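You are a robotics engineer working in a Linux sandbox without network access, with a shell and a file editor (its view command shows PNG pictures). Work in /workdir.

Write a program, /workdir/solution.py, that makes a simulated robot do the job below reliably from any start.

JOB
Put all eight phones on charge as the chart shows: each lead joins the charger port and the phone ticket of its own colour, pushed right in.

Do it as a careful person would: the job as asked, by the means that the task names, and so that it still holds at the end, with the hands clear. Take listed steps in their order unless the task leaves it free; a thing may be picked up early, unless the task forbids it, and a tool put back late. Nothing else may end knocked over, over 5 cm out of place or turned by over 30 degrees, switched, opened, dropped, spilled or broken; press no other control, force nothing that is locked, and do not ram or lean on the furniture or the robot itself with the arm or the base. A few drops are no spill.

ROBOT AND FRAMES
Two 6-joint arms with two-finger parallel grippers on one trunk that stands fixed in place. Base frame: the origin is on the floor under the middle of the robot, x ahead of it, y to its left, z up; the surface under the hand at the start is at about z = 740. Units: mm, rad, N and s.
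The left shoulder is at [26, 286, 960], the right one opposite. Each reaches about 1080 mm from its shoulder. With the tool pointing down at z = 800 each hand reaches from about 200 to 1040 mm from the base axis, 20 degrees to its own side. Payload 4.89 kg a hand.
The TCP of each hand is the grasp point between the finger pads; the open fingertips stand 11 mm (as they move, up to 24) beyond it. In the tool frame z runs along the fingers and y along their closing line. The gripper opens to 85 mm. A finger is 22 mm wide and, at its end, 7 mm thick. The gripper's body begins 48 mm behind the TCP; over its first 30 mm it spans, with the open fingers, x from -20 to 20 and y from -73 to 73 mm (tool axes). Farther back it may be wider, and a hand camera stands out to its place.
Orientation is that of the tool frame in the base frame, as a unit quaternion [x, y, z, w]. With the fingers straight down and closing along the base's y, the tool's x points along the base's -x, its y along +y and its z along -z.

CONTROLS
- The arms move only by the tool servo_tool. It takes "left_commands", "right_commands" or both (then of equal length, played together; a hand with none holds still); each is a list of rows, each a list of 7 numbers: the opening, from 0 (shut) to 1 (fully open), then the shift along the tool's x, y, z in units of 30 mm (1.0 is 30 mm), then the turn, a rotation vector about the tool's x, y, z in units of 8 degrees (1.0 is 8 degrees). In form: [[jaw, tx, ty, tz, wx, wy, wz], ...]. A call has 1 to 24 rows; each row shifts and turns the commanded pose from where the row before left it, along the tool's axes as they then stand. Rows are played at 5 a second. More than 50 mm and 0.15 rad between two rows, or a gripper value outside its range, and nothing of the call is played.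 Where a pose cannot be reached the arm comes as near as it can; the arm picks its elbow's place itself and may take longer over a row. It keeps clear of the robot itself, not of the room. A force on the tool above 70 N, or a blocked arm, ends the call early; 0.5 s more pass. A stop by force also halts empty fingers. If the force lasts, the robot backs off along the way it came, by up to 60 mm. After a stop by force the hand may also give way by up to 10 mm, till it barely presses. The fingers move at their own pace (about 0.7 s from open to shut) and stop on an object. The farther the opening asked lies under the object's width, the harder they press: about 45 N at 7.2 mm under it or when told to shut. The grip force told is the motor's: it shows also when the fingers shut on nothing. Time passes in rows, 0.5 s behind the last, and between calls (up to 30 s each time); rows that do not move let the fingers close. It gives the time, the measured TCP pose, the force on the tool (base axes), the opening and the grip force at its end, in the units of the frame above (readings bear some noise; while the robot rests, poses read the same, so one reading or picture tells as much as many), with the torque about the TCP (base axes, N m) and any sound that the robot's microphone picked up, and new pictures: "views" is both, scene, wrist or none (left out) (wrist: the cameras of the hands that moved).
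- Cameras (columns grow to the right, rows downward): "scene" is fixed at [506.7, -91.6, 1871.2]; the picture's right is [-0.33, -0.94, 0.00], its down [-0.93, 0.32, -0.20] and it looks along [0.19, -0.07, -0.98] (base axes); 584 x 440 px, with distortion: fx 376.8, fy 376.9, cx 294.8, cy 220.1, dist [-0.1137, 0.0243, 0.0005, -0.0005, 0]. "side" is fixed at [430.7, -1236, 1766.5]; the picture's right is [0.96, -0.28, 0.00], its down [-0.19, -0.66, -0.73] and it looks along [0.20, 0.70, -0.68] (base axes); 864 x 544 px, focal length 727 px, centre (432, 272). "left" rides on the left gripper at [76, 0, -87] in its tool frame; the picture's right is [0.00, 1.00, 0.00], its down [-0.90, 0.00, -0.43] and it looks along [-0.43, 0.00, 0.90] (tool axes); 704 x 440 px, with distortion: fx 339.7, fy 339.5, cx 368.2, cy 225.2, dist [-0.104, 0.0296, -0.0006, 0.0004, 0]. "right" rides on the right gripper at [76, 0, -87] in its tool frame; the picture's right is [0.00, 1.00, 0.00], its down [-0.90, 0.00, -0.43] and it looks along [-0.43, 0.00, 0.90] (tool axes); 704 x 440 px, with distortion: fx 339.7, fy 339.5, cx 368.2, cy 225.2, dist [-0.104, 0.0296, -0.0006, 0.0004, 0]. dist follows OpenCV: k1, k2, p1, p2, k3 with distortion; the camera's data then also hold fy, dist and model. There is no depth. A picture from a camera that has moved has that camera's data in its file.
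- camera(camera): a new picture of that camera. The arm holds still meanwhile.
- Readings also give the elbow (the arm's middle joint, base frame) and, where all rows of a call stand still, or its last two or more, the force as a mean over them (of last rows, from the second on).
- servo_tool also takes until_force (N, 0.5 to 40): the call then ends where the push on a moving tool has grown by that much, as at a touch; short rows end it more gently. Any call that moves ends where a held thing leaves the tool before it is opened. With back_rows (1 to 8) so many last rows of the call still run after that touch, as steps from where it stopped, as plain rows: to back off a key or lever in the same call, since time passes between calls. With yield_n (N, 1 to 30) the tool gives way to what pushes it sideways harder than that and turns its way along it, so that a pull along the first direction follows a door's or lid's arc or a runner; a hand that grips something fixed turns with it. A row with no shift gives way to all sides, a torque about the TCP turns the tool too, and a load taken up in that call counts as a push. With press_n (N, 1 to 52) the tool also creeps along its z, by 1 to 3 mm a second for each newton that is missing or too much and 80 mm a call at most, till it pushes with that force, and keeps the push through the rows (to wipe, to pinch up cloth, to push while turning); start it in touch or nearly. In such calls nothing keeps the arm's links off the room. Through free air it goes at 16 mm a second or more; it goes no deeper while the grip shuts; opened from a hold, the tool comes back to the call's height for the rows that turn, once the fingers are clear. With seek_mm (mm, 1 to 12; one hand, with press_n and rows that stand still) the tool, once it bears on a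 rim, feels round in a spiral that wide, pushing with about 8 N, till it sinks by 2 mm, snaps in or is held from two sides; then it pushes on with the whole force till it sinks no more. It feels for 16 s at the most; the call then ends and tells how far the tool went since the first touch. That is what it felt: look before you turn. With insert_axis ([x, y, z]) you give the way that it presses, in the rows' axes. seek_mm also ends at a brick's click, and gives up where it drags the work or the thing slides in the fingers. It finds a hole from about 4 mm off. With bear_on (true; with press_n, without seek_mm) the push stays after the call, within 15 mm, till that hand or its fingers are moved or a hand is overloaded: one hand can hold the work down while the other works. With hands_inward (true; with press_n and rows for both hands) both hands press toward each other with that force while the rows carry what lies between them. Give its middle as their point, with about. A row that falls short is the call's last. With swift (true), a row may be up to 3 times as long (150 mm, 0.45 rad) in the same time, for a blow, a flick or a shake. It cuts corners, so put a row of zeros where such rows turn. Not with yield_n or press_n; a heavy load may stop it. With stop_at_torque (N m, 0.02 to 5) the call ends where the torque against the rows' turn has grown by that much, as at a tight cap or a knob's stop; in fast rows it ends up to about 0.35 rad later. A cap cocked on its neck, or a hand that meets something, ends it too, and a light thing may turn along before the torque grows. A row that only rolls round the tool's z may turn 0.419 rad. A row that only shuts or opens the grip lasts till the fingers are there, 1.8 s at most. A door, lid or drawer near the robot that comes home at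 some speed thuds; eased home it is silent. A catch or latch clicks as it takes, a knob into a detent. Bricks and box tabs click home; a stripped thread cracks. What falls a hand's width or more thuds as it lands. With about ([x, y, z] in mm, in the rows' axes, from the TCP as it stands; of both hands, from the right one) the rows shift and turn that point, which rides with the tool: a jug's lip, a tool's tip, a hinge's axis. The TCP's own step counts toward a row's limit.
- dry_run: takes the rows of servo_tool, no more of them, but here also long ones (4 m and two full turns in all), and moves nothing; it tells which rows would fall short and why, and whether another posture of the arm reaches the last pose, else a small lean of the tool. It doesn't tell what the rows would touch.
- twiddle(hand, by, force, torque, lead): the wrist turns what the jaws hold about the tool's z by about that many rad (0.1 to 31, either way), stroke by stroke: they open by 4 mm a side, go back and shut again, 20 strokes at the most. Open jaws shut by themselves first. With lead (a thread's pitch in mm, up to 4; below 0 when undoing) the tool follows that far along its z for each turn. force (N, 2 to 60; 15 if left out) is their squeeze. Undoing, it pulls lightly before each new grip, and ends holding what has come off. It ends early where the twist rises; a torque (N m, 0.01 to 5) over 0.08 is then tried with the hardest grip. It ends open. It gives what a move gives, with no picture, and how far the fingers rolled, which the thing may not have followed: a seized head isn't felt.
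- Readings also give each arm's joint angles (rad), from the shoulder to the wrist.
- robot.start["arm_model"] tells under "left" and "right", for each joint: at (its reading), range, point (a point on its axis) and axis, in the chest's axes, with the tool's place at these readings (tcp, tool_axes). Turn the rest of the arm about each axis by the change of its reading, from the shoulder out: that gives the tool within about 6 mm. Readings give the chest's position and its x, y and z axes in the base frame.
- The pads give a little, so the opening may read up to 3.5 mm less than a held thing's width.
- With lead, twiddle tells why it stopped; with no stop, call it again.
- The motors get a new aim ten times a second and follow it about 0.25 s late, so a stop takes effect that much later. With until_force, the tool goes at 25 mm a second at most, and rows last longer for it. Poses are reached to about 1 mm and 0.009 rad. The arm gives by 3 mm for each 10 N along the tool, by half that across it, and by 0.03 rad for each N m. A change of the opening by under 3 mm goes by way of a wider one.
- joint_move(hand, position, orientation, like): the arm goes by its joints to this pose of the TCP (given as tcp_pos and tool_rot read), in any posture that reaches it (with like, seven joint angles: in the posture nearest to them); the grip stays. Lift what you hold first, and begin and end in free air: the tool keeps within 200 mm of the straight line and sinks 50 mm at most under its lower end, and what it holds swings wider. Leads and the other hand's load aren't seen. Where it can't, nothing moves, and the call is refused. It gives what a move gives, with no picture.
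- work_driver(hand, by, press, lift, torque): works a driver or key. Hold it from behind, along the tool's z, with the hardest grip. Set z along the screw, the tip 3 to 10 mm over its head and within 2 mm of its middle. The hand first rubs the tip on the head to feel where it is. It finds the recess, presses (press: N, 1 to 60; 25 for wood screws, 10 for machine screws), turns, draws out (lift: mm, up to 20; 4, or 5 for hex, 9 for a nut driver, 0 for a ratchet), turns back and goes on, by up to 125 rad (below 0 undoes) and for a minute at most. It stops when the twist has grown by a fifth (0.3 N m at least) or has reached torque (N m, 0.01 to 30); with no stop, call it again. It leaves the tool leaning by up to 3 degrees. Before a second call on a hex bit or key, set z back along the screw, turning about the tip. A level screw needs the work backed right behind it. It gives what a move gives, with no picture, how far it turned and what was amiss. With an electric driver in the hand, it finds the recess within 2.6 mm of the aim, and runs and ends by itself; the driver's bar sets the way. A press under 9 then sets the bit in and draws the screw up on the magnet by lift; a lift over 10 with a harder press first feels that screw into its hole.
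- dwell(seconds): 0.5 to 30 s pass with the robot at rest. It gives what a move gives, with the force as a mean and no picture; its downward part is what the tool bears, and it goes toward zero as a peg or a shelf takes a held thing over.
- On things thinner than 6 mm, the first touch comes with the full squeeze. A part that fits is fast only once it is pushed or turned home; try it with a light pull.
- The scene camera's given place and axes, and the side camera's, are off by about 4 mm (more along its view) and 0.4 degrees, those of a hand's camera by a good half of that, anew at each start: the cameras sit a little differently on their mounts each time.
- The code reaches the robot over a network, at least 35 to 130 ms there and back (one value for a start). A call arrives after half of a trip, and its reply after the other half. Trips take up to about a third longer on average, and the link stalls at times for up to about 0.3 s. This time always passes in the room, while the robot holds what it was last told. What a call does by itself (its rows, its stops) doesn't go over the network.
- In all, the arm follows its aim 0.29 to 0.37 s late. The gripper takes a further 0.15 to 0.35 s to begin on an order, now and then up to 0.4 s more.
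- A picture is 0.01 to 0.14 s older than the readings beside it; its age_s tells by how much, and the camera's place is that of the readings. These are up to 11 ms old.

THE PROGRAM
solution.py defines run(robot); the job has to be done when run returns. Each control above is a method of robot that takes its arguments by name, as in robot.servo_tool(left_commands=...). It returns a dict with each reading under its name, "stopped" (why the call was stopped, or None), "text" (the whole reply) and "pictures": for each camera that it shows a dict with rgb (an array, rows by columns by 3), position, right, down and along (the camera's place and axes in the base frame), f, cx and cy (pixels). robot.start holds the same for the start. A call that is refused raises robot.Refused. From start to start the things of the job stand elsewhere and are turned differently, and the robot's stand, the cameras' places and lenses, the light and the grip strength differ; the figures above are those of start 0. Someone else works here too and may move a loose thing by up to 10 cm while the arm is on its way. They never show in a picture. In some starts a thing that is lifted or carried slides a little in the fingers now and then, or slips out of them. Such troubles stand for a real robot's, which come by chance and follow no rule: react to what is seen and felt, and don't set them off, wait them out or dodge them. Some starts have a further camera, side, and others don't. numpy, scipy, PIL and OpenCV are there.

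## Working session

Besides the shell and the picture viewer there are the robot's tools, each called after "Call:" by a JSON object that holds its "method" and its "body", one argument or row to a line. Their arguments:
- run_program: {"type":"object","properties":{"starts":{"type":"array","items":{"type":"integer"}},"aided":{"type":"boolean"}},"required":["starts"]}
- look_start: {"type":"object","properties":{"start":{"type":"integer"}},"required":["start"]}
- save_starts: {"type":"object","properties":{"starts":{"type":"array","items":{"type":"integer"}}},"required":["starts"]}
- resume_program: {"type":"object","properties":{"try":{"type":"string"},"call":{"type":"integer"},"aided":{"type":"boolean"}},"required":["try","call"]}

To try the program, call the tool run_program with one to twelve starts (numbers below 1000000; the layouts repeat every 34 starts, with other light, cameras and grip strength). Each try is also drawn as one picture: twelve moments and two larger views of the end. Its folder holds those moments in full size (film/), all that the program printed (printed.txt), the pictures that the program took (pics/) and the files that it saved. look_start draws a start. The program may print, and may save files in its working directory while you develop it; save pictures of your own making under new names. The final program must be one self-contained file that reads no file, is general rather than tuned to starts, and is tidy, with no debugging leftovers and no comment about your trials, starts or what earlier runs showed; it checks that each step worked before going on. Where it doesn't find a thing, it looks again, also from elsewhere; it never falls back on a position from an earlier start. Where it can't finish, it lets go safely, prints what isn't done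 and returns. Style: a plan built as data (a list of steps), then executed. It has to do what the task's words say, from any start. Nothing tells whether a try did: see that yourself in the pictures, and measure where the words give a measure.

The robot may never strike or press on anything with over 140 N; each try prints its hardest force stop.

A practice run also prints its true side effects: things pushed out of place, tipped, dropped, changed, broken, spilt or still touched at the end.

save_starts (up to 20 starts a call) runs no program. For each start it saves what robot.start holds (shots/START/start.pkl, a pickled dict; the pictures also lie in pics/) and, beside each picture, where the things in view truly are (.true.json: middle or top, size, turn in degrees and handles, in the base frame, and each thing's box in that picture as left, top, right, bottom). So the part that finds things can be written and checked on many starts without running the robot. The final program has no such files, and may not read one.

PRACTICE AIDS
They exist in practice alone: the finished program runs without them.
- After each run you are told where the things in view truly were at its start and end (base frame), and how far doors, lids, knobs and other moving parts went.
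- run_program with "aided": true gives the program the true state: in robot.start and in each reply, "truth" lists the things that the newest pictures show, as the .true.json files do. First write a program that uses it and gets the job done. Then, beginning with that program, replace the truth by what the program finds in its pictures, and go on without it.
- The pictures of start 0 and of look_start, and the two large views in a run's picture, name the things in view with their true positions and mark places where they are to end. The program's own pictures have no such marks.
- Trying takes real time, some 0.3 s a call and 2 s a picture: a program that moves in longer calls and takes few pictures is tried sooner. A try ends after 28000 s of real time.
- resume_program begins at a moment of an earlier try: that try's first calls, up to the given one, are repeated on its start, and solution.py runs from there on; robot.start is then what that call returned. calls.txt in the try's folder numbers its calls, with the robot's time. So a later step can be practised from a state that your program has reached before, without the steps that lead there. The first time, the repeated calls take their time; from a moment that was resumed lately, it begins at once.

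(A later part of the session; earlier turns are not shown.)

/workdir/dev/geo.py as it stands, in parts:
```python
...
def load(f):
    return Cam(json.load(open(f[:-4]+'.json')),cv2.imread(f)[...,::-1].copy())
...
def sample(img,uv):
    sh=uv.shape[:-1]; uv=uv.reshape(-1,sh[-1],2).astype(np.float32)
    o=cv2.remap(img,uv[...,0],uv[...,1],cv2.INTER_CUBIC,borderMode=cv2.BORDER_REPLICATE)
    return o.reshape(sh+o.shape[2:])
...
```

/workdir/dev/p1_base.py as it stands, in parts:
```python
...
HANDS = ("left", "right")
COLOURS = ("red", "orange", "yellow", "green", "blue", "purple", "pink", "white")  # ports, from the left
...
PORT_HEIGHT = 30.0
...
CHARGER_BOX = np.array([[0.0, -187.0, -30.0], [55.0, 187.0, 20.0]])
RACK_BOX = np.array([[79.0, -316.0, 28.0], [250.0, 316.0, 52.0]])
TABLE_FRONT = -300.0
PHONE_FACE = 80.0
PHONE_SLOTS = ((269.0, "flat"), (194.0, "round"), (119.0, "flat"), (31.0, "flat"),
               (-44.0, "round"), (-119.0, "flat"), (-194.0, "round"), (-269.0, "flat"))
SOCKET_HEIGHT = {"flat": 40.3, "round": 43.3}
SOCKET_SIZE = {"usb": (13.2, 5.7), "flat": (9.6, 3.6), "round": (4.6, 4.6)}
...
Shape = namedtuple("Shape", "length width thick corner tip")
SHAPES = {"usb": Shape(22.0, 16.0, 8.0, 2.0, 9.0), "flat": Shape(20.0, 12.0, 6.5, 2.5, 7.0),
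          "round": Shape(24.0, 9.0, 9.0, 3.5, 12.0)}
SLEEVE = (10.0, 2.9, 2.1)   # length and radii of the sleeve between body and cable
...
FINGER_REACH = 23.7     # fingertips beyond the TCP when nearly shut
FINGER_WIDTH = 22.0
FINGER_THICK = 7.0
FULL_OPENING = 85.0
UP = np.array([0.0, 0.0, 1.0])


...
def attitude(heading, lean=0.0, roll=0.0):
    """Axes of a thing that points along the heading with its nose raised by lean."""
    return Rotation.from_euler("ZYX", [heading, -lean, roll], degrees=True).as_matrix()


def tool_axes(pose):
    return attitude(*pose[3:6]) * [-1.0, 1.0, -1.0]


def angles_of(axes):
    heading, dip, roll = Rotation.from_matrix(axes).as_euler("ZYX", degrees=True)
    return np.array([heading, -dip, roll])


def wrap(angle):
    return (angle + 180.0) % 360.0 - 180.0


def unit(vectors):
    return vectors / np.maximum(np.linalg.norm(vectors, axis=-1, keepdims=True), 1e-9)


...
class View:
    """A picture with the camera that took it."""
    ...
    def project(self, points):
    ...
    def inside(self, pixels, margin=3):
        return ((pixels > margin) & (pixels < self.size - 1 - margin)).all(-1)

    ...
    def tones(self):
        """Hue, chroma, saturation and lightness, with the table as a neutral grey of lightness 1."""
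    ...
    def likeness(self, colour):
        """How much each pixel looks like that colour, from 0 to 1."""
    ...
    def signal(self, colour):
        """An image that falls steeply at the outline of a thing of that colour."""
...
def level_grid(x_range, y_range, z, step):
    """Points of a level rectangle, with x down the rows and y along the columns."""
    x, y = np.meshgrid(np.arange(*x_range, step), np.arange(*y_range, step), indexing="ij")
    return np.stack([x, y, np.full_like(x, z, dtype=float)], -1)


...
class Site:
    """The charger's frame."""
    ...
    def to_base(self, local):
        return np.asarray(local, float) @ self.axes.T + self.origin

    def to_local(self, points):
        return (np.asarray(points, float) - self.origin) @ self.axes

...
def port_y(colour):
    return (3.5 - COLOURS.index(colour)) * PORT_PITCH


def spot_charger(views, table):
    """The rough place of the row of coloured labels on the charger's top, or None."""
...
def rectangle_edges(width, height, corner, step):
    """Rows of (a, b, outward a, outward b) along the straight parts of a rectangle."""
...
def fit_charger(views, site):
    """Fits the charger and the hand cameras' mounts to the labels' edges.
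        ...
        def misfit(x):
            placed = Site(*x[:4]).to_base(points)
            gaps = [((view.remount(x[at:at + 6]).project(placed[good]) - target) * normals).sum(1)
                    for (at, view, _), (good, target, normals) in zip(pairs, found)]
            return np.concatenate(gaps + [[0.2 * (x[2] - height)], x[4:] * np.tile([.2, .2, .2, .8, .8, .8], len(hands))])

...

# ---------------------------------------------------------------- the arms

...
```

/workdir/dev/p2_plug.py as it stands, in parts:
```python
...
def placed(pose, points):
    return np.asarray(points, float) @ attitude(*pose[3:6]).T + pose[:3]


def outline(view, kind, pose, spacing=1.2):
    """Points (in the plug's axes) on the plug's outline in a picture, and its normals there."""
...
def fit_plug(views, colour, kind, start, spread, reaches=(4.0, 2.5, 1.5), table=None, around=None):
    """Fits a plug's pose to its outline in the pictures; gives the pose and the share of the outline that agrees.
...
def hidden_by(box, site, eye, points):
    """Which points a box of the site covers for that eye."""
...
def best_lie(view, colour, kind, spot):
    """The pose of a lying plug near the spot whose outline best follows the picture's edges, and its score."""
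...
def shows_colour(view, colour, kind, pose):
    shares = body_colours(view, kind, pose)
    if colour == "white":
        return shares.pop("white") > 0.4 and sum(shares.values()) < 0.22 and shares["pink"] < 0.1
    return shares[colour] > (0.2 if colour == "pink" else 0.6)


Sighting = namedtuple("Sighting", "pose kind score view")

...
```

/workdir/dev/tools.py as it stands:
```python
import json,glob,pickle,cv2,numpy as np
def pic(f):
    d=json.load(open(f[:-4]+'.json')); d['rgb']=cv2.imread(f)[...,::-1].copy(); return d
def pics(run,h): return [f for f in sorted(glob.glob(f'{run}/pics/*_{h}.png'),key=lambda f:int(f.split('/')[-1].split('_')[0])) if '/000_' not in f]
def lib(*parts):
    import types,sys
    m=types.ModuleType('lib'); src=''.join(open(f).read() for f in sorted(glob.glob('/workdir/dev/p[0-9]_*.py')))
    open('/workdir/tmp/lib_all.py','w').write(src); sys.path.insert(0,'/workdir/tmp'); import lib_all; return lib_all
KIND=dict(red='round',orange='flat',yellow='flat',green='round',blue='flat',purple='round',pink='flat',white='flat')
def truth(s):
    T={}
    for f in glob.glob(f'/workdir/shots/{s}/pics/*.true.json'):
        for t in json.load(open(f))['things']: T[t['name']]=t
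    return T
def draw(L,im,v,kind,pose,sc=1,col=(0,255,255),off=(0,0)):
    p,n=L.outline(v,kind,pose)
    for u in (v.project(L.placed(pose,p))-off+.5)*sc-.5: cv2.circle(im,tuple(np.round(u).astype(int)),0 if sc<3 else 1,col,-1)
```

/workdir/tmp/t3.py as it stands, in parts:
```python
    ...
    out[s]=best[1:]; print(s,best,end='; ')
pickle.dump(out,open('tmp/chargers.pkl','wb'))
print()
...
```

```bash
cd /workdir; cat > tmp/top.py <<'E'
import sys; sys.path.insert(0,'dev')
from tools import *
L=lib(); globals().update(vars(L))
ch=pickle.load(open('tmp/chargers.pkl','rb'))
ims=[]
for s in map(int,sys.argv[2:]):
    c=ch[s]; site=Site(c[0],c[1],770,0)
    g=level_grid((-320,130),(-620,620),-28,2.0)[::-1,::-1]; G=site.to_base(g)
    out=None
    for n in('scene','left','right'):
        v=View(pic(f'shots/{s}/pics/000_{n}.png')); px=v.project(G); im=sample(v.rgb,px)
        if out is None: out=im; best=np.full(im.shape[:2],1e9)
        else:
            d=np.linalg.norm(G-v.place,axis=-1); ok=v.inside(px)&(d<best)&(px[...,1]<250+np.abs(px[...,0]-368)*0.0)&(d<640)
            out[ok]=im[ok]; best[ok]=d[ok]
    out=out.astype(np.uint8)[...,::-1].copy(); cv2.putText(out,str(s),(4,16),0,.6,(0,255,255),2); ims.append(out)
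while len(ims)%3: ims.append(ims[0]*0)
cv2.imwrite(sys.argv[1],np.vstack([np.hstack(ims[i:i+3]) for i in range(0,len(ims),3)]))
E
python -c "
import pickle; c=pickle.load(open('tmp/chargers.pkl','rb')); print(type(c), c[0])"; python tmp/top.py tmp/a.png $(seq 0 17)
```

```text
<class 'dict'> (775, -232, -0.5)
```

View /workdir/tmp/a.png

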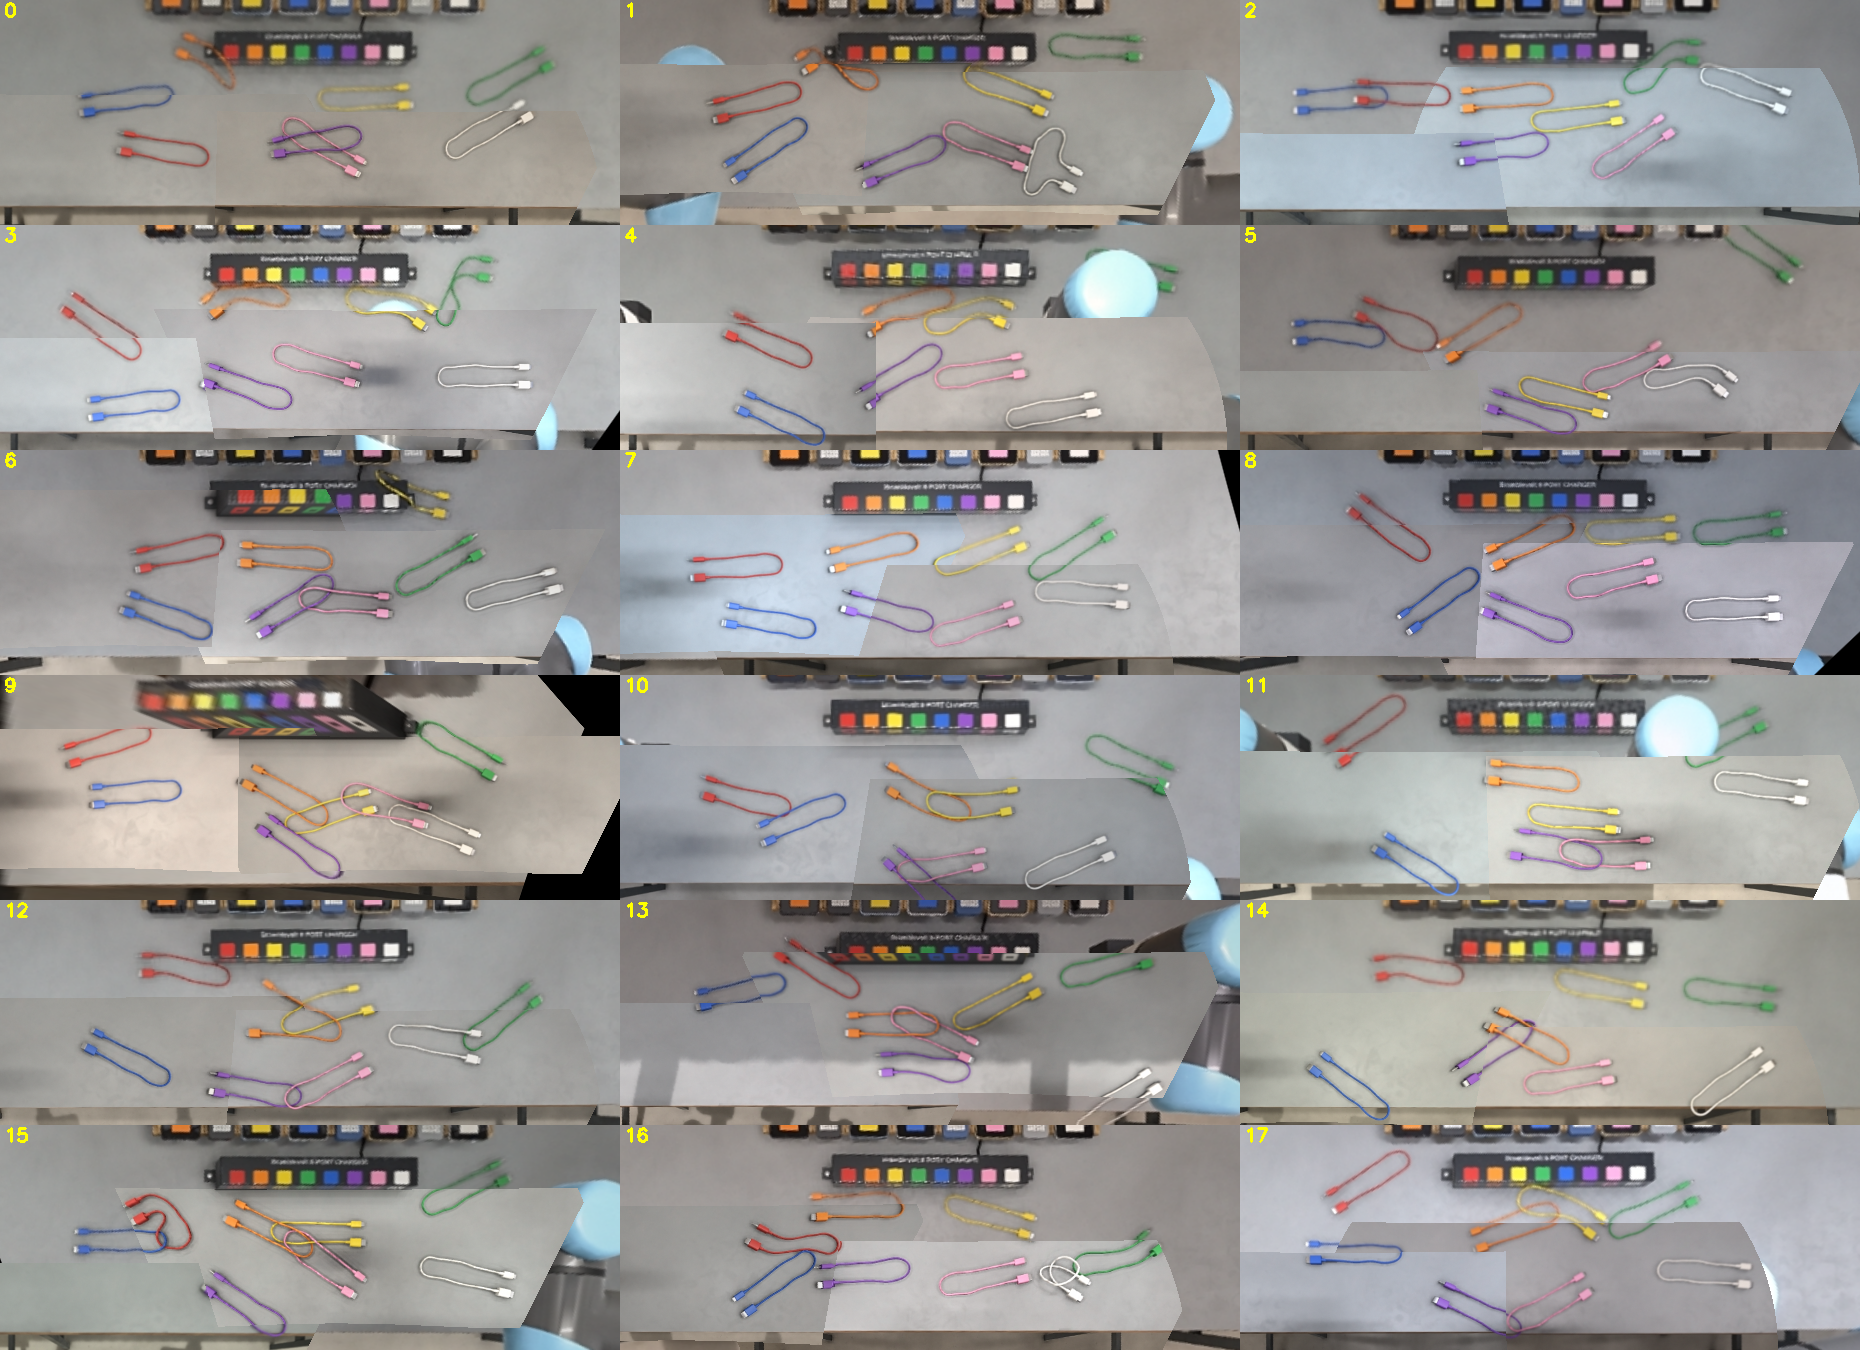

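```bash
cd /workdir; python - <<'E'
import re
s=open('dev/p1_base.py').read()
i=s.index('# ---------------------------------------------------------------- the arms')
s=s[:i].rstrip()+'\n'
s=s.replace("[[0.2 * (x[2] - height)], x[4:]","[[3.0 * (x[2] - height)], x[4:]")
s=s.replace('''"round": Shape(24.0, 9.0, 9.0, 3.5, 12.0)}''','''"round": Shape(26.0, 9.0, 9.0, 3.5, 10.0)}''')
s=s.replace('''UP = np.array([0.0, 0.0, 1.0])
''','''GRIP_BACK = 14.0        # the fingers' middle behind a plug's front face
TRAVEL_HEIGHT = 135.0   # of the TCP over the table; the fingers then clear all leads and phones
LANE = -165.0           # leads are dragged along the table this far before the charger
UP = np.array([0.0, 0.0, 1.0])


class Trouble(Exception):
    """A step didn't work this time."""
''')
open('dev/p1_base.py','w').write(s)

s=open('dev/p2_plug.py').read()
i=s.index('Sighting = namedtuple')
s=s[:i]+'''Sighting = namedtuple("Sighting", "pose score")


def middle_of(pose, kind):
    return placed(pose, [-SHAPES[kind].length / 2, 0, 0])


def open_table(view, site, grid):
    """Which points just over the table a picture shows well."""
    local = site.to_local(grid)
    shown = view.inside(view.project(grid), 6) & (local[..., 0] > TABLE_FRONT - 30) & (local[..., 0] < 220)
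    shown &= np.linalg.norm(grid - view.place, axis=-1) < min(560, 1.7 * (view.place[2] - site.table))
    for box in (CHARGER_BOX, RACK_BOX):
        shown &= ~hidden_by(box, site, view.place, grid)
    return shown


def spot_plugs(view, site, colour, kind, near=None):
    """The plugs of that colour and kind that seem to lie on the table in a picture, the best first."""
    centre, radius = (view.place, 400) if near is None else (near, 45)
    grid = level_grid(centre[0] + np.array([-radius, radius]), centre[1] + np.array([-radius, radius]), site.table + 4, 2.0)
    pixels = view.project(grid)
    bulk = cv2.GaussianBlur(sample(view.likeness(colour), pixels) * open_table(view, site, grid), (0, 0), 2.0)
    if colour == "white":
        level = sample(view.tones()[3], pixels)
        bulk *= level / (cv2.blur(level, (25, 25)) + 0.2)
    lies = []
    for _ in range(12 if colour == "white" else 6):
        _, height, _, (column, row) = cv2.minMaxLoc(bulk)
        if height < 0.35:
            break
        cv2.circle(bulk, (column, row), 8, 0.0, -1)
        lies.append(Sighting(*best_lie(view, colour, kind, grid[row, column])))
    found = []
    for pose, score in sorted(lies, key=lambda lie: -lie.score)[:4]:
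        if score > 0.35 and all(np.linalg.norm(pose[:2] - other.pose[:2]) > 10 for other in found):
            pose[2] = site.table + SHAPES[kind].thick / 2
            pose, agree = fit_plug([view], colour, kind, pose, (4, 4, 0.5, 8, 3, 5), (2.5, 1.5))
            if shows_colour(view, colour, kind, pose):
                found.append(Sighting(pose, (score + agree) / 2))
    return sorted(found, key=lambda sighting: -sighting.score)


def raised_to_match(view, other, colour, kind, pose):
    """The pose, slid along the line of sight of one picture to where it fits the other best."""
    sight = view.place - middle_of(pose, kind)
    shifts = np.arange(0, 90, 1.0)[:, None] * sight / sight[2]
    points, normals = outline(other, kind, pose)
    pixels = other.project(placed(pose, points) + shifts[:, None])
    fall = sample(other.signal(colour), pixels - 2 * normals) - sample(other.signal(colour), pixels + 2 * normals)
    score = np.clip(fall / 0.15, -0.5, 1.0).mean(1) - 0.001 * shifts[:, 2]
    return pose + np.r_[shifts[score.argmax()], 0, 0, 0]


def measure_plug(views, site, colour, kind, near):
    """The pose in space of the plug near a spot, from two close pictures."""
    best = Sighting(None, 0.0)
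    for view, other in (views, views[::-1]):
        for sighting in spot_plugs(view, site, colour, kind, near)[:2]:
            start = raised_to_match(view, other, colour, kind, sighting.pose)
            pose, agree = fit_plug(views, colour, kind, start, (5, 5, 6, 10, 12, 15), (5.0, 3.5, 2.5, 1.5), site.table)
            if agree > best.score and any(shows_colour(each, colour, kind, pose) for each in views):
                best = Sighting(pose, agree)
            if best.score > 0.75:
                return best
    return best


def leads_in(view, points, colours=COLOURS):
    """How surely a lead of one of those colours shows at each point."""
    pixels = view.project(points)
    return np.max([sample(view.likeness(colour), pixels) for colour in colours], 0)
'''
open('dev/p2_plug.py','w').write(s)
E
cat > dev/p3_phone.py <<'E'


# ---------------------------------------------------------------- the phones

Socket = namedtuple("Socket", "place kind")     # place is the middle of its mouth, in the site's frame


def rim_contrast(views, site, kind, places):
    """How much a bright rim stands out round a dark hole at each of the places."""
    if kind == "round":
        turn = np.arange(12) * np.pi / 6
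        edges = np.c_[np.cos(turn), np.sin(turn), np.cos(turn), np.sin(turn)] * [*np.divide(SOCKET_SIZE[kind], 2), 1, 1]
    else:
        edges = rectangle_edges(*SOCKET_SIZE[kind], 0.8, 1.0)
    rim, hole = (np.insert(edges[:, :2] + out * edges[:, 2:], 0, 0.0, 1) for out in (0.4, -0.6))
    total = 0
    for view in views:
        light = np.sqrt(view.rgb.mean(2))
        bright, dark = (sample(light, view.project(site.to_base(places[:, None] + part))) for part in (rim, hole))
        total = total + np.clip(bright - dark, -3, 3).mean(1)
    return total / len(views)


def fit_socket(views, site, socket, reach):
    """The socket as the pictures show it within reach of where it was thought to be, and how clearly."""
    mouth = site.to_base(socket.place)
    views = [view for view in views if view.inside(view.project(mouth), 15)
             and np.linalg.norm(mouth - view.place) < 330 and (mouth - view.place) @ site.axes[:, 0] > 60]
    if not views:
        return socket, 0.0
    place = socket.place
    for span, step in ((np.array(reach, float), 0.5), (np.minimum(reach, 0.4), 0.2)):
        steps = [np.arange(-side, side + 0.01, step) for side in span]
        places = place + np.stack(np.meshgrid(*steps), -1).reshape(-1, 3)
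        contrast = rim_contrast(views, site, socket.kind, places)
        place = places[contrast.argmax()]
    return Socket(place, socket.kind), contrast.max()
E
cat > dev/p4_arm.py <<'E'


# ---------------------------------------------------------------- the arms

Hold = namedtuple("Hold", "offset lean")    # a plug's front face from the TCP, and the hand's lean against it


def hand_for(plug, hold):
    """The hand's pose that brings a held plug to that pose."""
    angles = np.array([plug[3], plug[4] + hold.lean, 0.0])
    return np.r_[plug[:3] - attitude(*angles) @ hold.offset, angles]


def plug_in_hand(hand, hold):
    return np.r_[placed(hand, hold.offset), hand[3], hand[4] - hold.lean, hand[5]]


def hold_at(lean, depth=3.0, back=GRIP_BACK):
    """The hold with the fingertips that deep beyond the plug's axis."""
    return Hold(attitude(0, -lean) @ [back, 0, 0] - (FINGER_REACH - depth) * UP, lean)


def raised(pose, height):
    return np.asarray(pose, float) + np.r_[height * UP, 0, 0, 0]


def gripper_hull(opening):
    """Points on the outside of the gripper and its camera, in the hand's axes."""
    gap = opening / 2
    heights, half_widths, half_lengths = zip((0, gap + 7, 11), (30, gap + 9, 11), (37, gap + 15, 13), (45, gap + 28, 19),
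                                             (52, gap + 32, 20), (92, 66, 20), (110, 66, 38))
    points = [[x * np.interp(z, heights, half_lengths), y * np.interp(z, heights, half_widths), z - FINGER_REACH]
              for z in range(0, 111, 5) for x in (-1, 0, 1) for y in (-1, -0.5, 0, 0.5, 1)]
    return np.array(points + [[x, y, 70.0] for x in (-95, -60) for y in (-25, 0, 25)])


def room_for(site, pose, opening):
    """The gripper's distance from the charger and the rack."""
    points = site.to_local(placed(pose, gripper_hull(opening)))
    return min(np.linalg.norm(np.maximum(np.maximum(low - points, points - high), 0), axis=1).min()
               for low, high in (CHARGER_BOX, RACK_BOX))


class Arm:
    """One arm, moved through lists of poses."""

    def __init__(self, robot, hand, sounds):
        self.robot, self.hand, self.sounds = robot, hand, sounds
        self.reading = robot.start
        self.opening = FULL_OPENING
        self.mount = np.zeros(6)
        self.side = 1.0 if hand == "left" else -1.0
        model = robot.start["arm_model"][hand]
        joints = np.array(model["point"], float)
        self.shoulder = joints[0] + robot.start["chest position"]
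        self.span = np.linalg.norm(joints[3] - joints[0]) + np.linalg.norm(joints[4] - joints[3])
        self.offset = np.linalg.norm(joints[5] - joints[4])
        along = np.array(model["tool_axes"][2], float)
        self.tool_length = (model["tcp"] - joints[5]) @ along
        self.wrist = np.linalg.norm(np.cross(joints[6] - joints[5], along))
        self.roll_limit = np.degrees(model["range"][6][1])
        self.rest = np.r_[self.shoulder + [400, self.side * 280, 70], 0, 0, 0]

    def read(self, name):
        return np.array(self.reading[f"{self.hand}_{name}"], float)

    @property
    def pose(self):
        angles = angles_of(Rotation.from_quat(self.read("tool_rot")).as_matrix() * [-1.0, 1.0, -1.0])
        joints = self.read("joint angles")
        wound = self.side * np.degrees(joints[6] - joints[0])
        angles[0] = wound + wrap(angles[0] - wound)
        return np.r_[self.read("tcp_pos"), angles]

    def stretch(self, pose):
        """How many mm the arm has to spare at that pose, and the bearing of its plane."""
        along = tool_axes(pose)[:, 2]
        wrist = pose[:3] - self.tool_length * along - self.shoulder
        bearing = np.arctan2(wrist[1], wrist[0]) + self.side * np.arcsin(min(1, self.offset / np.hypot(*wrist[:2])))
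        normal = np.array([-np.sin(bearing), np.cos(bearing), 0.0])
        link = wrist - self.wrist * unit(np.cross(along, normal))
        return self.span - np.linalg.norm(link - normal * (link @ normal)), np.degrees(bearing)

    def reaches(self, pose):
        return self.stretch(pose)[0] > 12

    def nearest(self, pose):
        """The pose, drawn toward the shoulder and turned as far as is needed to reach it."""
        pose = np.array(pose, float)
        while not self.reaches(pose):
            pose[:2] += 2 * unit(self.shoulder[:2] - pose[:2])
        bearing = self.stretch(pose)[1]
        pose[3] = bearing + np.clip(wrap(pose[3] - bearing), 9 - self.roll_limit, self.roll_limit - 9)
        return pose

    def note(self, reply):
        if reply.get("heard"):
            self.sounds.append(str(reply["heard"]))
        return reply

    def play(self, rows, **options):
        """Plays rows of shifts and turns with the present opening; tells whether they ran to the end."""
        rows = [[float(self.opening / FULL_OPENING)] + [float(value) for value in row] for row in rows]
        for first in range(0, len(rows), 24):
            self.reading = self.note(self.robot.servo_tool(**{f"{self.hand}_commands": rows[first:first + 24]}, **options))
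            if self.reading["stopped"]:
                return False
        return True

    def move(self, *poses, step=45.0, turn=8.2, rest=1, **options):
        """Goes through the poses in straight lines; tells whether nothing stopped it."""
        rows, last = [], self.pose
        for pose in poses:
            way = self.nearest(pose) - last
            count = int(np.ceil(max(np.linalg.norm(way[:3]) / step, np.linalg.norm(way[3:]) / turn, 1e-6)))
            for _ in range(count):
                axes, last = tool_axes(last), last + way / count
                twist = Rotation.from_matrix(axes.T @ tool_axes(last)).as_rotvec(degrees=True)
                rows.append(np.r_[axes.T @ way[:3] / count / 30, twist / 8])
        return self.play(rows + [np.zeros(6)] * rest, **options)

    def go(self, *poses, **options):
        """Like move, but it has to arrive."""
        if not self.move(*poses, **options):
            raise Trouble(f"the {self.hand} hand was {self.reading['stopped'][:120]}")
        if np.linalg.norm(self.pose[:3] - self.nearest(poses[-1])[:3]) > 12:
            raise Trouble(f"the {self.hand} hand didn't arrive")

    def travel(self, pose, level):
        """Goes to a pose, keeping above that level on the way."""
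        start = self.pose
        way = [raised(start, level - start[2])] if start[2] < level - 5 else []
        way += [raised(pose, level - pose[2])] if pose[2] < level - 5 else []
        self.go(*way, pose)

    def grip(self, opening):
        """Opens or shuts the fingers; gives the opening that they reach."""
        self.opening = opening
        self.play([np.zeros(6)])
        return float(self.read("grip_width"))

    def look(self):
        return View(self.note(self.robot.camera(camera=self.hand))["pictures"][self.hand], self.mount)
E
cat > dev/p5_job.py <<'E'


# ---------------------------------------------------------------- the job

# Hand poses (x, y, height, heading, lean) in the site's frame.
CHARGER_VIEWS = {"left": ((-70, 230, 150, -50, 10), (30, 230, 135, -10, 30), (-60, 130, 135, 20, 25)),
                 "right": ((-60, 60, 135, -40, 10), (30, 110, 135, 0, 30), (30, -30, 135, 0, 30),
                           (30, -200, 135, 0, 30), (-60, -120, 135, 45, 10))}
TABLE_VIEWS = ((-190, 380), (-190, 130), (-190, -130), (-190, -380), (-40, 380), (-40, -380), (-190, 600), (-190, -600))
SEARCH = ((0, 0), (0, 1.8), (0, -1.8), (1.8, 0), (-1.8, 0), (0, 3.6), (0, -3.6))   # sideways and up, at a socket


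class Job:
    """What is known of the table, and the moves that work on it."""

    def __init__(self, robot):
        self.robot = robot
        self.sounds = []
        self.arms = [Arm(robot, hand, self.sounds) for hand in HANDS]
        self.site = None
        self.sockets = {}
        self.seated = set()
        self.views = []

    # ------------------------------------------------------------ getting about

    def travel(self, arm, pose):
        """Takes an empty hand to a pose, with the other one out of its way."""
        level = self.site.table + TRAVEL_HEIGHT
        for other in self.arms:
            if other is not arm and np.linalg.norm(other.pose[:3] - other.rest[:3]) > 20:
                other.travel(other.rest, level)
        self.arms.sort(key=lambda each: each is not arm)
        arm.travel(pose, level)

    def arm_for(self, pose):
        """The arm that reaches a pose best; the one at work is kept where it will do."""
        return next((arm for arm in self.arms if arm.stretch(pose)[0] > -20 and arm.side * pose[1] > -330), None) \
            or max(self.arms, key=lambda arm: arm.stretch(pose)[0])

    def look_over(self, x, y, height=280.0):
        """A wide picture of the table."""
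        pose = self.site.pose(x, y, height)
        arm = self.arm_for(pose)
        self.travel(arm, pose)
        self.views.append(arm.look())
        return self.views[-1]

    # ------------------------------------------------------------ the survey

    def survey(self):
        """Finds the charger and the phones, and takes pictures of the leads."""
        pictures = self.robot.start["pictures"]
        table = self.robot.start["chest position"][2] - 220
        self.site = spot_charger([View(pictures[name]) for name in ("left", "right", "scene")], table)
        views = {}
        for arm in list(self.arms):
            views[arm.hand] = []
            for place in CHARGER_VIEWS[arm.hand]:
                self.travel(arm, self.site.pose(*place))
                views[arm.hand].append(arm.look())
        self.site, mounts, agree = fit_charger(views, self.site)
        for arm in self.arms:
            arm.mount = mounts[arm.hand]
        log('site', self.site.origin, self.site.heading, agree, mounts)  #D
        for colour, (y, kind) in zip("orange red yellow blue green pink purple white".split(), PHONE_SLOTS):
            self.sockets[colour, "charger"] = Socket(np.array([0.0, port_y(colour), 0.0]), "usb")
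            rough = Socket(np.array([PHONE_FACE, y, SOCKET_HEIGHT[kind]]), kind)
            self.sockets[colour, "phone"], clear = fit_socket(views["left"] + views["right"], self.site, rough, (0, 4, 1))
            log(colour, self.sockets[colour, "phone"].place - rough.place, clear)  #D
        for place in TABLE_VIEWS[3::-1]:
            self.look_over(*place)

    # ------------------------------------------------------------ finding a plug

    def sightings(self, colour, end):
        """Where the plug may be: first by the pictures at hand, then by new ones."""
        kind = self.sockets[colour, end].kind
        y = port_y(colour)
        if end == "phone":
            yield from spot_plugs(self.look_over(-135, y, 220), self.site, colour, kind)[:2]
        else:
            found = [sighting for view in self.views[:4] for sighting in spot_plugs(view, self.site, colour, kind)]
            if found:
                best = max(found, key=lambda sighting: sighting.score)
                y = self.site.to_local(best.pose[:3])[1]
                yield best
        for place in sorted(TABLE_VIEWS, key=lambda place: abs(place[1] - y) + abs(place[0] + 190))[:3 if end == "phone" else 8]:
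            found = spot_plugs(self.look_over(*place), self.site, colour, kind)
            yield from [sighting for sighting in found[:2] if sighting.score > 0.55]

    def lean_for(self, arm, socket):
        """The least lean with which the arm gets a plug into the socket, or None."""
        home = np.r_[self.site.to_base(socket.place + [6, 0, 0]), self.site.heading, 0, 0]
        return next((lean for lean in (0, 6, 12, 18) if arm.reaches(raised(hand_for(home, hold_at(lean)), 15))), None)

    def arm_to_take(self, plug, socket):
        """The arm to take a plug with: if there is one, an arm that also reaches the socket."""
        def cost(arm):
            lean = self.lean_for(arm, socket)
            pose = hand_for(plug, hold_at(lean or 0))
            short = max(0, 12 - arm.stretch(raised(pose, 40))[0])
            return 100 * short + (60 if lean is None else lean) + abs(wrap(arm.nearest(pose)[3] - pose[3]))
        return min(self.arms, key=cost)

    def find(self, colour, end):
        """Brings a hand over the plug; gives the arm, the plug's pose and the close pictures of it."""
        socket = self.sockets[colour, end]
        for rough in self.sightings(colour, end):
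            arm = self.arm_to_take(rough.pose, socket)
            near = middle_of(rough.pose, socket.kind)
            arm.opening = SHAPES[socket.kind].width + 10
            views = []
            for aside in (40, -30):
                above = np.r_[near[:2], self.site.table + TRAVEL_HEIGHT, rough.pose[3], 0, 0]
                self.travel(arm, np.r_[placed(above, [8, aside, 0]), above[3:]])
                views.append(arm.look())
            plug, agree = measure_plug(views, self.site, colour, socket.kind, near)
            log('sight', arm.hand, self.loc(rough.pose), rough.score, '->', None if plug is None else self.loc(plug), agree)  #D
            if agree > 0.55:
                return arm, plug, views
        raise Trouble("the plug wasn't found")

    def loc(self, pose):  #D
        return np.r_[self.site.to_local(pose[:3]) + [0, 0, 30], pose[3:]]  #D

    # ------------------------------------------------------------ taking it

    def plan_grip(self, plug, kind, lean, views):
        """The hand's pose and opening that keep the fingers clear of other things, and how much is still in their way."""
        half = SHAPES[kind].width / 2
        lean = float(np.clip(-plug[4], lean, 18))
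        dip = np.radians(plug[4] + lean)
        floor = placed(plug, [-GRIP_BACK, 0, 0])[2] - self.site.table - 1.0 - FINGER_WIDTH / 2 * abs(np.sin(dip))
        level = np.r_[plug[:2], self.site.table + 2.5, plug[3], 0, 0]
        grid = level_grid((-40, 5), (-30, 30.5), 0.0, 1.0)
        x, y = grid[..., 0], grid[..., 1]
        things = np.min([leads_in(view, placed(level, grid)) for view in views], 0) * (np.abs(y) > half + 1)
        options = []
        for back in (GRIP_BACK, GRIP_BACK + 3):
            for left in (5.0, 3.5, 2.0):
                for right in (5.0, 3.5, 2.0):
                    swept = (np.abs(x + back) < FINGER_WIDTH / 2 + 1) & (y < half + left + FINGER_THICK + 1) \
                        & (y > -half - right - FINGER_THICK - 1)
                    pose = hand_for(plug, hold_at(lean, min(floor, 6.0), back))
                    pose[:3] = placed(pose, [0, (left - right) / 2, 0])
                    opening = 2 * half + left + right
                    crowd = things[swept].sum() + 1000 * (room_for(self.site, pose, opening) < 2)
                    options.append((crowd + back - left - right, pose, opening, crowd))
        return min(options, key=lambda option: option[0])[1:]

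    def take(self, arm, plug, kind, lean, views):
        """Grips the plug; gives the hold."""
        pose, arm.opening, crowd = self.plan_grip(plug, kind, lean, views)
        log('grip', self.loc(pose), arm.opening, crowd)  #D
        if crowd >= 1000:
            raise Trouble("the plug lies too near the charger")
        arm.go(raised(pose, max(40, self.site.table + 110 - pose[2])), raised(pose, 12))
        arm.move(pose, step=3, until_force=5)
        short = arm.pose[2] - pose[2]
        log('down', arm.pose - arm.nearest(pose), arm.read('contact_force'), bool(arm.reading['stopped']))  #D
        if short > 4:
            raise Trouble("something is in the fingers' way")
        width = arm.grip(0)
        log('width', width, arm.read('contact_force'))  #D
        if abs(width - SHAPES[kind].width) > 1.5:
            raise Trouble(f"the fingers shut to {width:.1f} mm")
        hand = arm.pose
        return Hold((plug[:3] - hand[:3]) @ attitude(*hand[3:]) * [1, 0, 1], hand[4] - plug[4])

    def let_go(self, arm):
        """Opens the fingers a little and lifts them clear."""
        if arm.opening == 0:
            arm.grip(float(arm.read("grip_width")) + 9)
        arm.move(raised(arm.pose, max(0, self.site.table + TRAVEL_HEIGHT - arm.pose[2])), step=30)

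    # ------------------------------------------------------------ carrying it

    def held_at(self, hold, x, y, height, heading=0.0):
        """The hand's pose with the held plug at that place of the site."""
        return hand_for(self.site.pose(x, y, height, heading), hold)

    def check_hold(self, arm, colour, kind, hold):
        """The hold as the hand's camera shows it."""
        width = float(arm.read("grip_width"))
        if abs(width - SHAPES[kind].width) > 1.5:
            raise Trouble("the plug slipped out")
        thought = plug_in_hand(arm.pose, hold)
        seen, agree = fit_plug([arm.look()], colour, kind, thought, (3, 1, 2, 1, 6, 1), (6.0, 4.0, 2.5, 1.5))
        log('hold', hold.offset, hold.lean, width, 'seen', (seen[:3] - thought[:3]) @ attitude(*thought[3:]), seen[3:] - thought[3:], agree)  #D
        return hold

    def put_down(self, arm, hold, kind, x, y):
        """Lays the held plug on the table."""
        start = self.site.to_local(plug_in_hand(arm.pose, hold)[:3])
        arm.go(self.held_at(hold, min(x, start[0]), start[1], 62, arm.pose[3] - self.site.heading),
               self.held_at(hold, x, y, 62), self.held_at(hold, x, y, 16), step=35)
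        arm.move(self.held_at(hold, x, y, SHAPES[kind].thick / 2 + 1), step=4, until_force=5)
        self.let_go(arm)

    def carry(self, arm, colour, end, hold):
        """Brings the held plug before its socket."""
        socket = self.sockets[colour, end]
        x, y, z = socket.place + [-SHAPES[socket.kind].tip - 5, 0, PORT_HEIGHT]
        start = plug_in_hand(arm.pose, hold)
        (from_x, from_y, _), heading = self.site.to_local(start[:3]), start[3] - self.site.heading
        if end == "charger":
            way = [self.held_at(hold, from_x, from_y, 62, heading)]
            if from_x > LANE + 60:
                way.append(self.held_at(hold, LANE + 40, from_y, 62, heading))
            arm.go(*way, self.held_at(hold, LANE, y, 55), step=35)
            hold = self.check_hold(arm, colour, socket.kind, hold)
            arm.go(self.held_at(hold, x - 12, y, 55), self.held_at(hold, x, y, z), step=30)
        else:
            arm.go(self.held_at(hold, from_x, from_y, 95, heading), self.held_at(hold, -30, y, 100), step=35)
            hold = self.check_hold(arm, colour, socket.kind, hold)
            arm.go(self.held_at(hold, x - 8, y, z + 15), self.held_at(hold, x, y, z), step=30)
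        return hold

    # ------------------------------------------------------------ pushing it in

    def push_in(self, arm, socket, hold):
        """Pushes the plug home, feeling round for the hole where it meets the rim."""
        tip = SHAPES[socket.kind].tip
        x, y, z = socket.place + [0, 0, PORT_HEIGHT]

        def gap():
            return x - self.site.to_local(plug_in_hand(arm.pose, hold)[:3])[0]

        for aside, up in SEARCH:
            ready = self.held_at(hold, x - tip - 3.5, y + aside, z + up)
            arm.go(ready)
            if np.linalg.norm((arm.pose - ready)[1:3]) > 0.5:
                arm.go(ready)
            log('ready', (aside, up), (arm.pose - ready))  #D
            if (aside, up) == (0, 0): arm.look()  #D
            heard = len(self.sounds)
            for force in (16, 26):
                ahead = arm.pose
                ahead[:3] += (gap() + 4) * self.site.axes[:, 0]
                arm.move(ahead, step=1.5, rest=0, until_force=force)
                log('push', gap(), arm.read('contact_force'), self.sounds[heard:], bool(arm.reading['stopped']))  #D
                if any("snap" in sound for sound in self.sounds[heard:]):
                    return
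                if gap() > tip - 1.5:
                    break
            arm.go(np.r_[arm.pose[:3] - (tip + 3.5 - gap()) * self.site.axes[:, 0], arm.pose[3:]], step=4, rest=0)
        raise Trouble("the plug didn't go in")

    # ------------------------------------------------------------ the steps

    def connect(self, colour, end):
        """Plugs in one end of a lead."""
        socket = self.sockets[colour, end]
        arm, plug, views = self.find(colour, end)
        lean = self.lean_for(arm, socket)
        try:
            hold = self.take(arm, plug, socket.kind, lean or 0, views)
            if lean is None:
                self.put_down(arm, hold, socket.kind, LANE, np.clip(0 - self.site.origin[1], -100, 250))
                raise Trouble("passed to the other hand")
            hold = self.carry(arm, colour, end, hold)
            try:
                self.push_in(arm, socket, hold)
            except Trouble:
                self.put_down(arm, hold, socket.kind, -120, port_y(colour))
                raise
            self.seated.add((colour, end))
        finally:
            self.let_go(arm)

    def finish(self):
        for arm in self.arms:
            arm.travel(arm.rest, self.site.table + TRAVEL_HEIGHT)


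def make_plan():
    return [(colour, end) for colour in ("orange", "red", "yellow", "white", "pink", "purple", "green", "blue")
            for end in ("charger", "phone")]


def run(robot):
    robot = Spy(robot)  #D
    job = Job(robot)
    job.survey()
    for colour, end in make_plan():
        if end == "phone" and (colour, "charger") not in job.seated:
            continue
        for attempt in range(2):
            log('==', colour, end)  #D
            try:
                job.connect(colour, end)
                break
            except Trouble as trouble:
                log('TROUBLE', trouble)  #D
    job.look_over(-100, 100), job.look_over(-100, -100)  #D
    job.finish()
    print("Not done:", [step for step in make_plan() if step not in job.seated], job.sounds.count('snap'), [s for s in job.sounds if s != 'snap'])
E
cat > dev/x_debug.py <<'E'


import time, pickle, traceback
_spy = None
class Spy:
    def __init__(s, robot):
        global _spy
        _spy = s
        s._r = robot; s.start = robot.start; s.Refused = robot.Refused; s.log = []; s.n = 0; s.t0 = time.time(); s.t = 0; s.lines = []; s.pic = 0
    def __getattr__(s, name):
        def call(**k):
            r = getattr(s._r, name)(**k); s.n += 1
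            e = {a: b for a, b in r.items() if a not in ('text', 'pictures')}
            e['call'] = name; e['real'] = time.time() - s.t0; e['args'] = k; e['n'] = s.n
            s.t = r.get('time', s.t)
            if name == 'camera': s.pic = s.n
            s.log.append(e)
            if r.get('heard') and r['heard'] != 'snap': log('HEARD', r['heard'])
            return r
        return call
def _fmt(a):
    if isinstance(a, (float, np.floating)): return '%.2f' % a
    if isinstance(a, np.ndarray): return '[' + ' '.join('%.1f' % v for v in a.ravel()) + ']'
    if isinstance(a, dict): return ' '.join(k + ':' + ','.join('%.3f' % x for x in v) for k, v in a.items())
    return str(a)
def log(*a):
    s = _spy
    line = '%4d p%-4d %4.0fs %4.0fr ' % (s.n, s.pic, s.t, time.time() - s.t0) + ' '.join(map(_fmt, a))
    s.lines.append(line)
_run = run
def run(robot):
    try:
        _run(robot)
    except Exception:
        log(traceback.format_exc()); print(traceback.format_exc()[-600:])
    finally:
        open('log.txt', 'w').write('\n'.join(_spy.lines) + '\n')
        pickle.dump(_spy.log, open('log.pkl', 'wb'))
        print('troubles', sum('TROUBLE' in l for l in _spy.lines), 'real %.0f cpu %.0f' % (time.time() - _spy.t0, time.process_time()))
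E
cat > build.sh <<'E'
#!/bin/bash
cd /workdir
if [ "$1" = final ]; then cat dev/p[0-9]_*.py | grep -v '#D$' > solution.py; else cat dev/p[0-9]_*.py dev/x_debug.py > solution.py; fi
python -m pyflakes solution.py 2>/dev/null; python -c "import solution" && wc -l solution.py
E
chmod +x build.sh; ./build.sh; python - <<'E'
import sys,pickle,types,time; sys.path.insert(0,'/workdir')
import solution as S, numpy as np
st=pickle.load(open('/workdir/shots/0/start.pkl','rb'))
r=types.SimpleNamespace(start=st); j=S.Job(r)
j.site=S.spot_charger([S.View(st['pictures'][n]) for n in ('left','right','scene')],740); print(j.site.origin)
for a in j.arms: print(a.rest,a.stretch(a.rest))
v=S.View(st['pictures']['right'])
for c in ('yellow','pink','white'):
    t=time.time(); print(c,[(q.pose.round(),round(q.score,2)) for q in S.spot_plugs(v,j.site,c,'usb')],time.time()-t)
plug=np.array([697,-426,744,-86,0,0.]); t=time.time(); print(j.plan_grip(plug,'usb',0,[v]),time.time()-t)
E
```

```text
1051 solution.py
[ 774. -231.  770.]
[ 459.9  699.9 1030.     0.     0.     0. ] (np.float64(331.9162069199541), np.float64(50.06744706876396))
[ 459.9 -700.1 1030.     0.     0.     0. ] (np.float64(331.98347730493344), np.float64(-50.07605764127656))
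yellow [(array([ 699., -429.,  744.,  -85.,   -0.,   -0.]), np.float64(0.91)), (array([ 737., -425.,  744.,  -80.,    0.,   -1.]), np.float64(0.65))] 1.3347163200378418
pink [(array([ 557., -325.,  744., -117.,   -0.,    0.]), np.float64(0.97)), (array([ 581., -342.,  744., -115.,   -0.,   -0.]), np.float64(0.64))] 1.0181260108947754
white [(array([ 735., -541.,  744.,  139.,   -0.,    1.]), np.float64(0.57)), (array([ 456., -626.,  744.,  -91.,    1.,    0.]), np.float64(0.5)), (array([460.,  55., 744.,  88.,   0.,  -0.]), np.float64(0.49))] 1.7612075805664062
(array([ 694.52706329, -412.13873801,  764.7       ,  -86.        ,
          0.        ,    0.        ]), 23.0, np.float64(164.1727752685547)) 0.040430545806884766
```

```bash
cd /workdir; python - <<'E'
import pickle,numpy as np
st=pickle.load(open('/workdir/shots/0/start.pkl','rb'))
for h in('left','right'):
    m=st['arm_model'][h]
    for k,v in m.items(): print(h,k,v)
for s in (1,9,20): 
    st=pickle.load(open(f'/workdir/shots/{s}/start.pkl','rb')); print(st['chest position'],st['left_tcp_pos'],st['right_tcp_pos'],st['left_tool_rot'],st['arm_model']['left']['point'][0])
E
```

```text
left at [0.24784, 0.0857, 0.0, 1.60029, 1.68651, 1.57062, 0.24801]
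left range [[-2.96706, 2.96706], [-1.65806, 1.95477], [0.0, 0.0], [0.03491, 2.86234], [-1.15192, 4.76475], [-2.96706, 2.96706], [-3.05433, 3.05433]]
left point [[60.0, 420.0, 0.0], [26.2, 286.2, 0.0], [26.2, 286.2, 0.0], [93.6, 404.3, 423.4], [471.1, 308.8, 378.3], [439.9, 185.7, 378.3], [536.9, 161.1, 278.4]]
left axis [[0.0, 0.0, -1.0], [0.2453, 0.9695, 0.0], [0.0, 0.0, 0.0], [0.2453, 0.9695, 0.0], [-0.2453, -0.9695, 0.0], [0.9695, -0.2453, 0.0004], [-0.0003, 0.0003, 1.0]]
left slides [False, False, False, False, False, False, False]
left tcp [536.9, 161.1, 136.3]
left tool_axes [[-1.0, -0.0002, -0.0003], [-0.0002, 1.0, -0.0003], [0.0003, -0.0003, -1.0]]
right at [-0.07592, -0.05428, 0.0, 1.85092, 1.79664, 1.5708, -0.07592]
right range [[-2.96706, 2.96706], [-1.65806, 1.95477], [0.0, 0.0], [0.03491, 2.86234], [-1.15192, 4.76475], [-2.96706, 2.96706], [-3.05433, 3.05433]]
right point [[60.0, -420.0, 0.0], [70.5, -282.4, 0.0], [70.5, -282.4, 0.0], [37.5, -411.3, 424.4], [418.5, -440.3, 336.6], [428.1, -313.6, 336.6], [527.8, -321.2, 236.6]]
right axis [[0.0, 0.0, 1.0], [0.0759, 0.9971, 0.0], [0.0, 0.0, 0.0], [0.0759, 0.9971, 0.0], [-0.0759, -0.9971, 0.0], [-0.9971, 0.0759, 0.0], [0.0, 0.0, -1.0]]
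right slides [False, False, False, False, False, False, False]
right tcp [527.8, -321.2, 94.5]
right tool_axes [[-1.0, 0.0, 0.0], [0.0, 1.0, 0.0], [0.0, 0.0, -1.0]]
[0.0, 0.2, 960.0] [700.0, 215.1, 1006.7] [667.3, -263.9, 1036.4] [0.0, 1.0, 0.0, 0.0] [60.0, 420.0, 0.0]
[-0.1, -0.0, 960.1] [602.0, 174.3, 1036.3] [596.3, -468.0, 1020.8] [0.0, 1.0, 0.0, 0.0] [60.0, 420.0, 0.0]
[-0.1, -0.1, 960.0] [629.3, 166.4, 1009.6] [558.9, -259.1, 1071.2] [0.0, 1.0, 0.0, 0.0] [60.0, 420.0, 0.0]
```

```bash
cd /workdir; sed -i 's/self.side \* 280, 70/self.side * 200, 70/' dev/p4_arm.py; ./build.sh
```

```text
1051 solution.py
```

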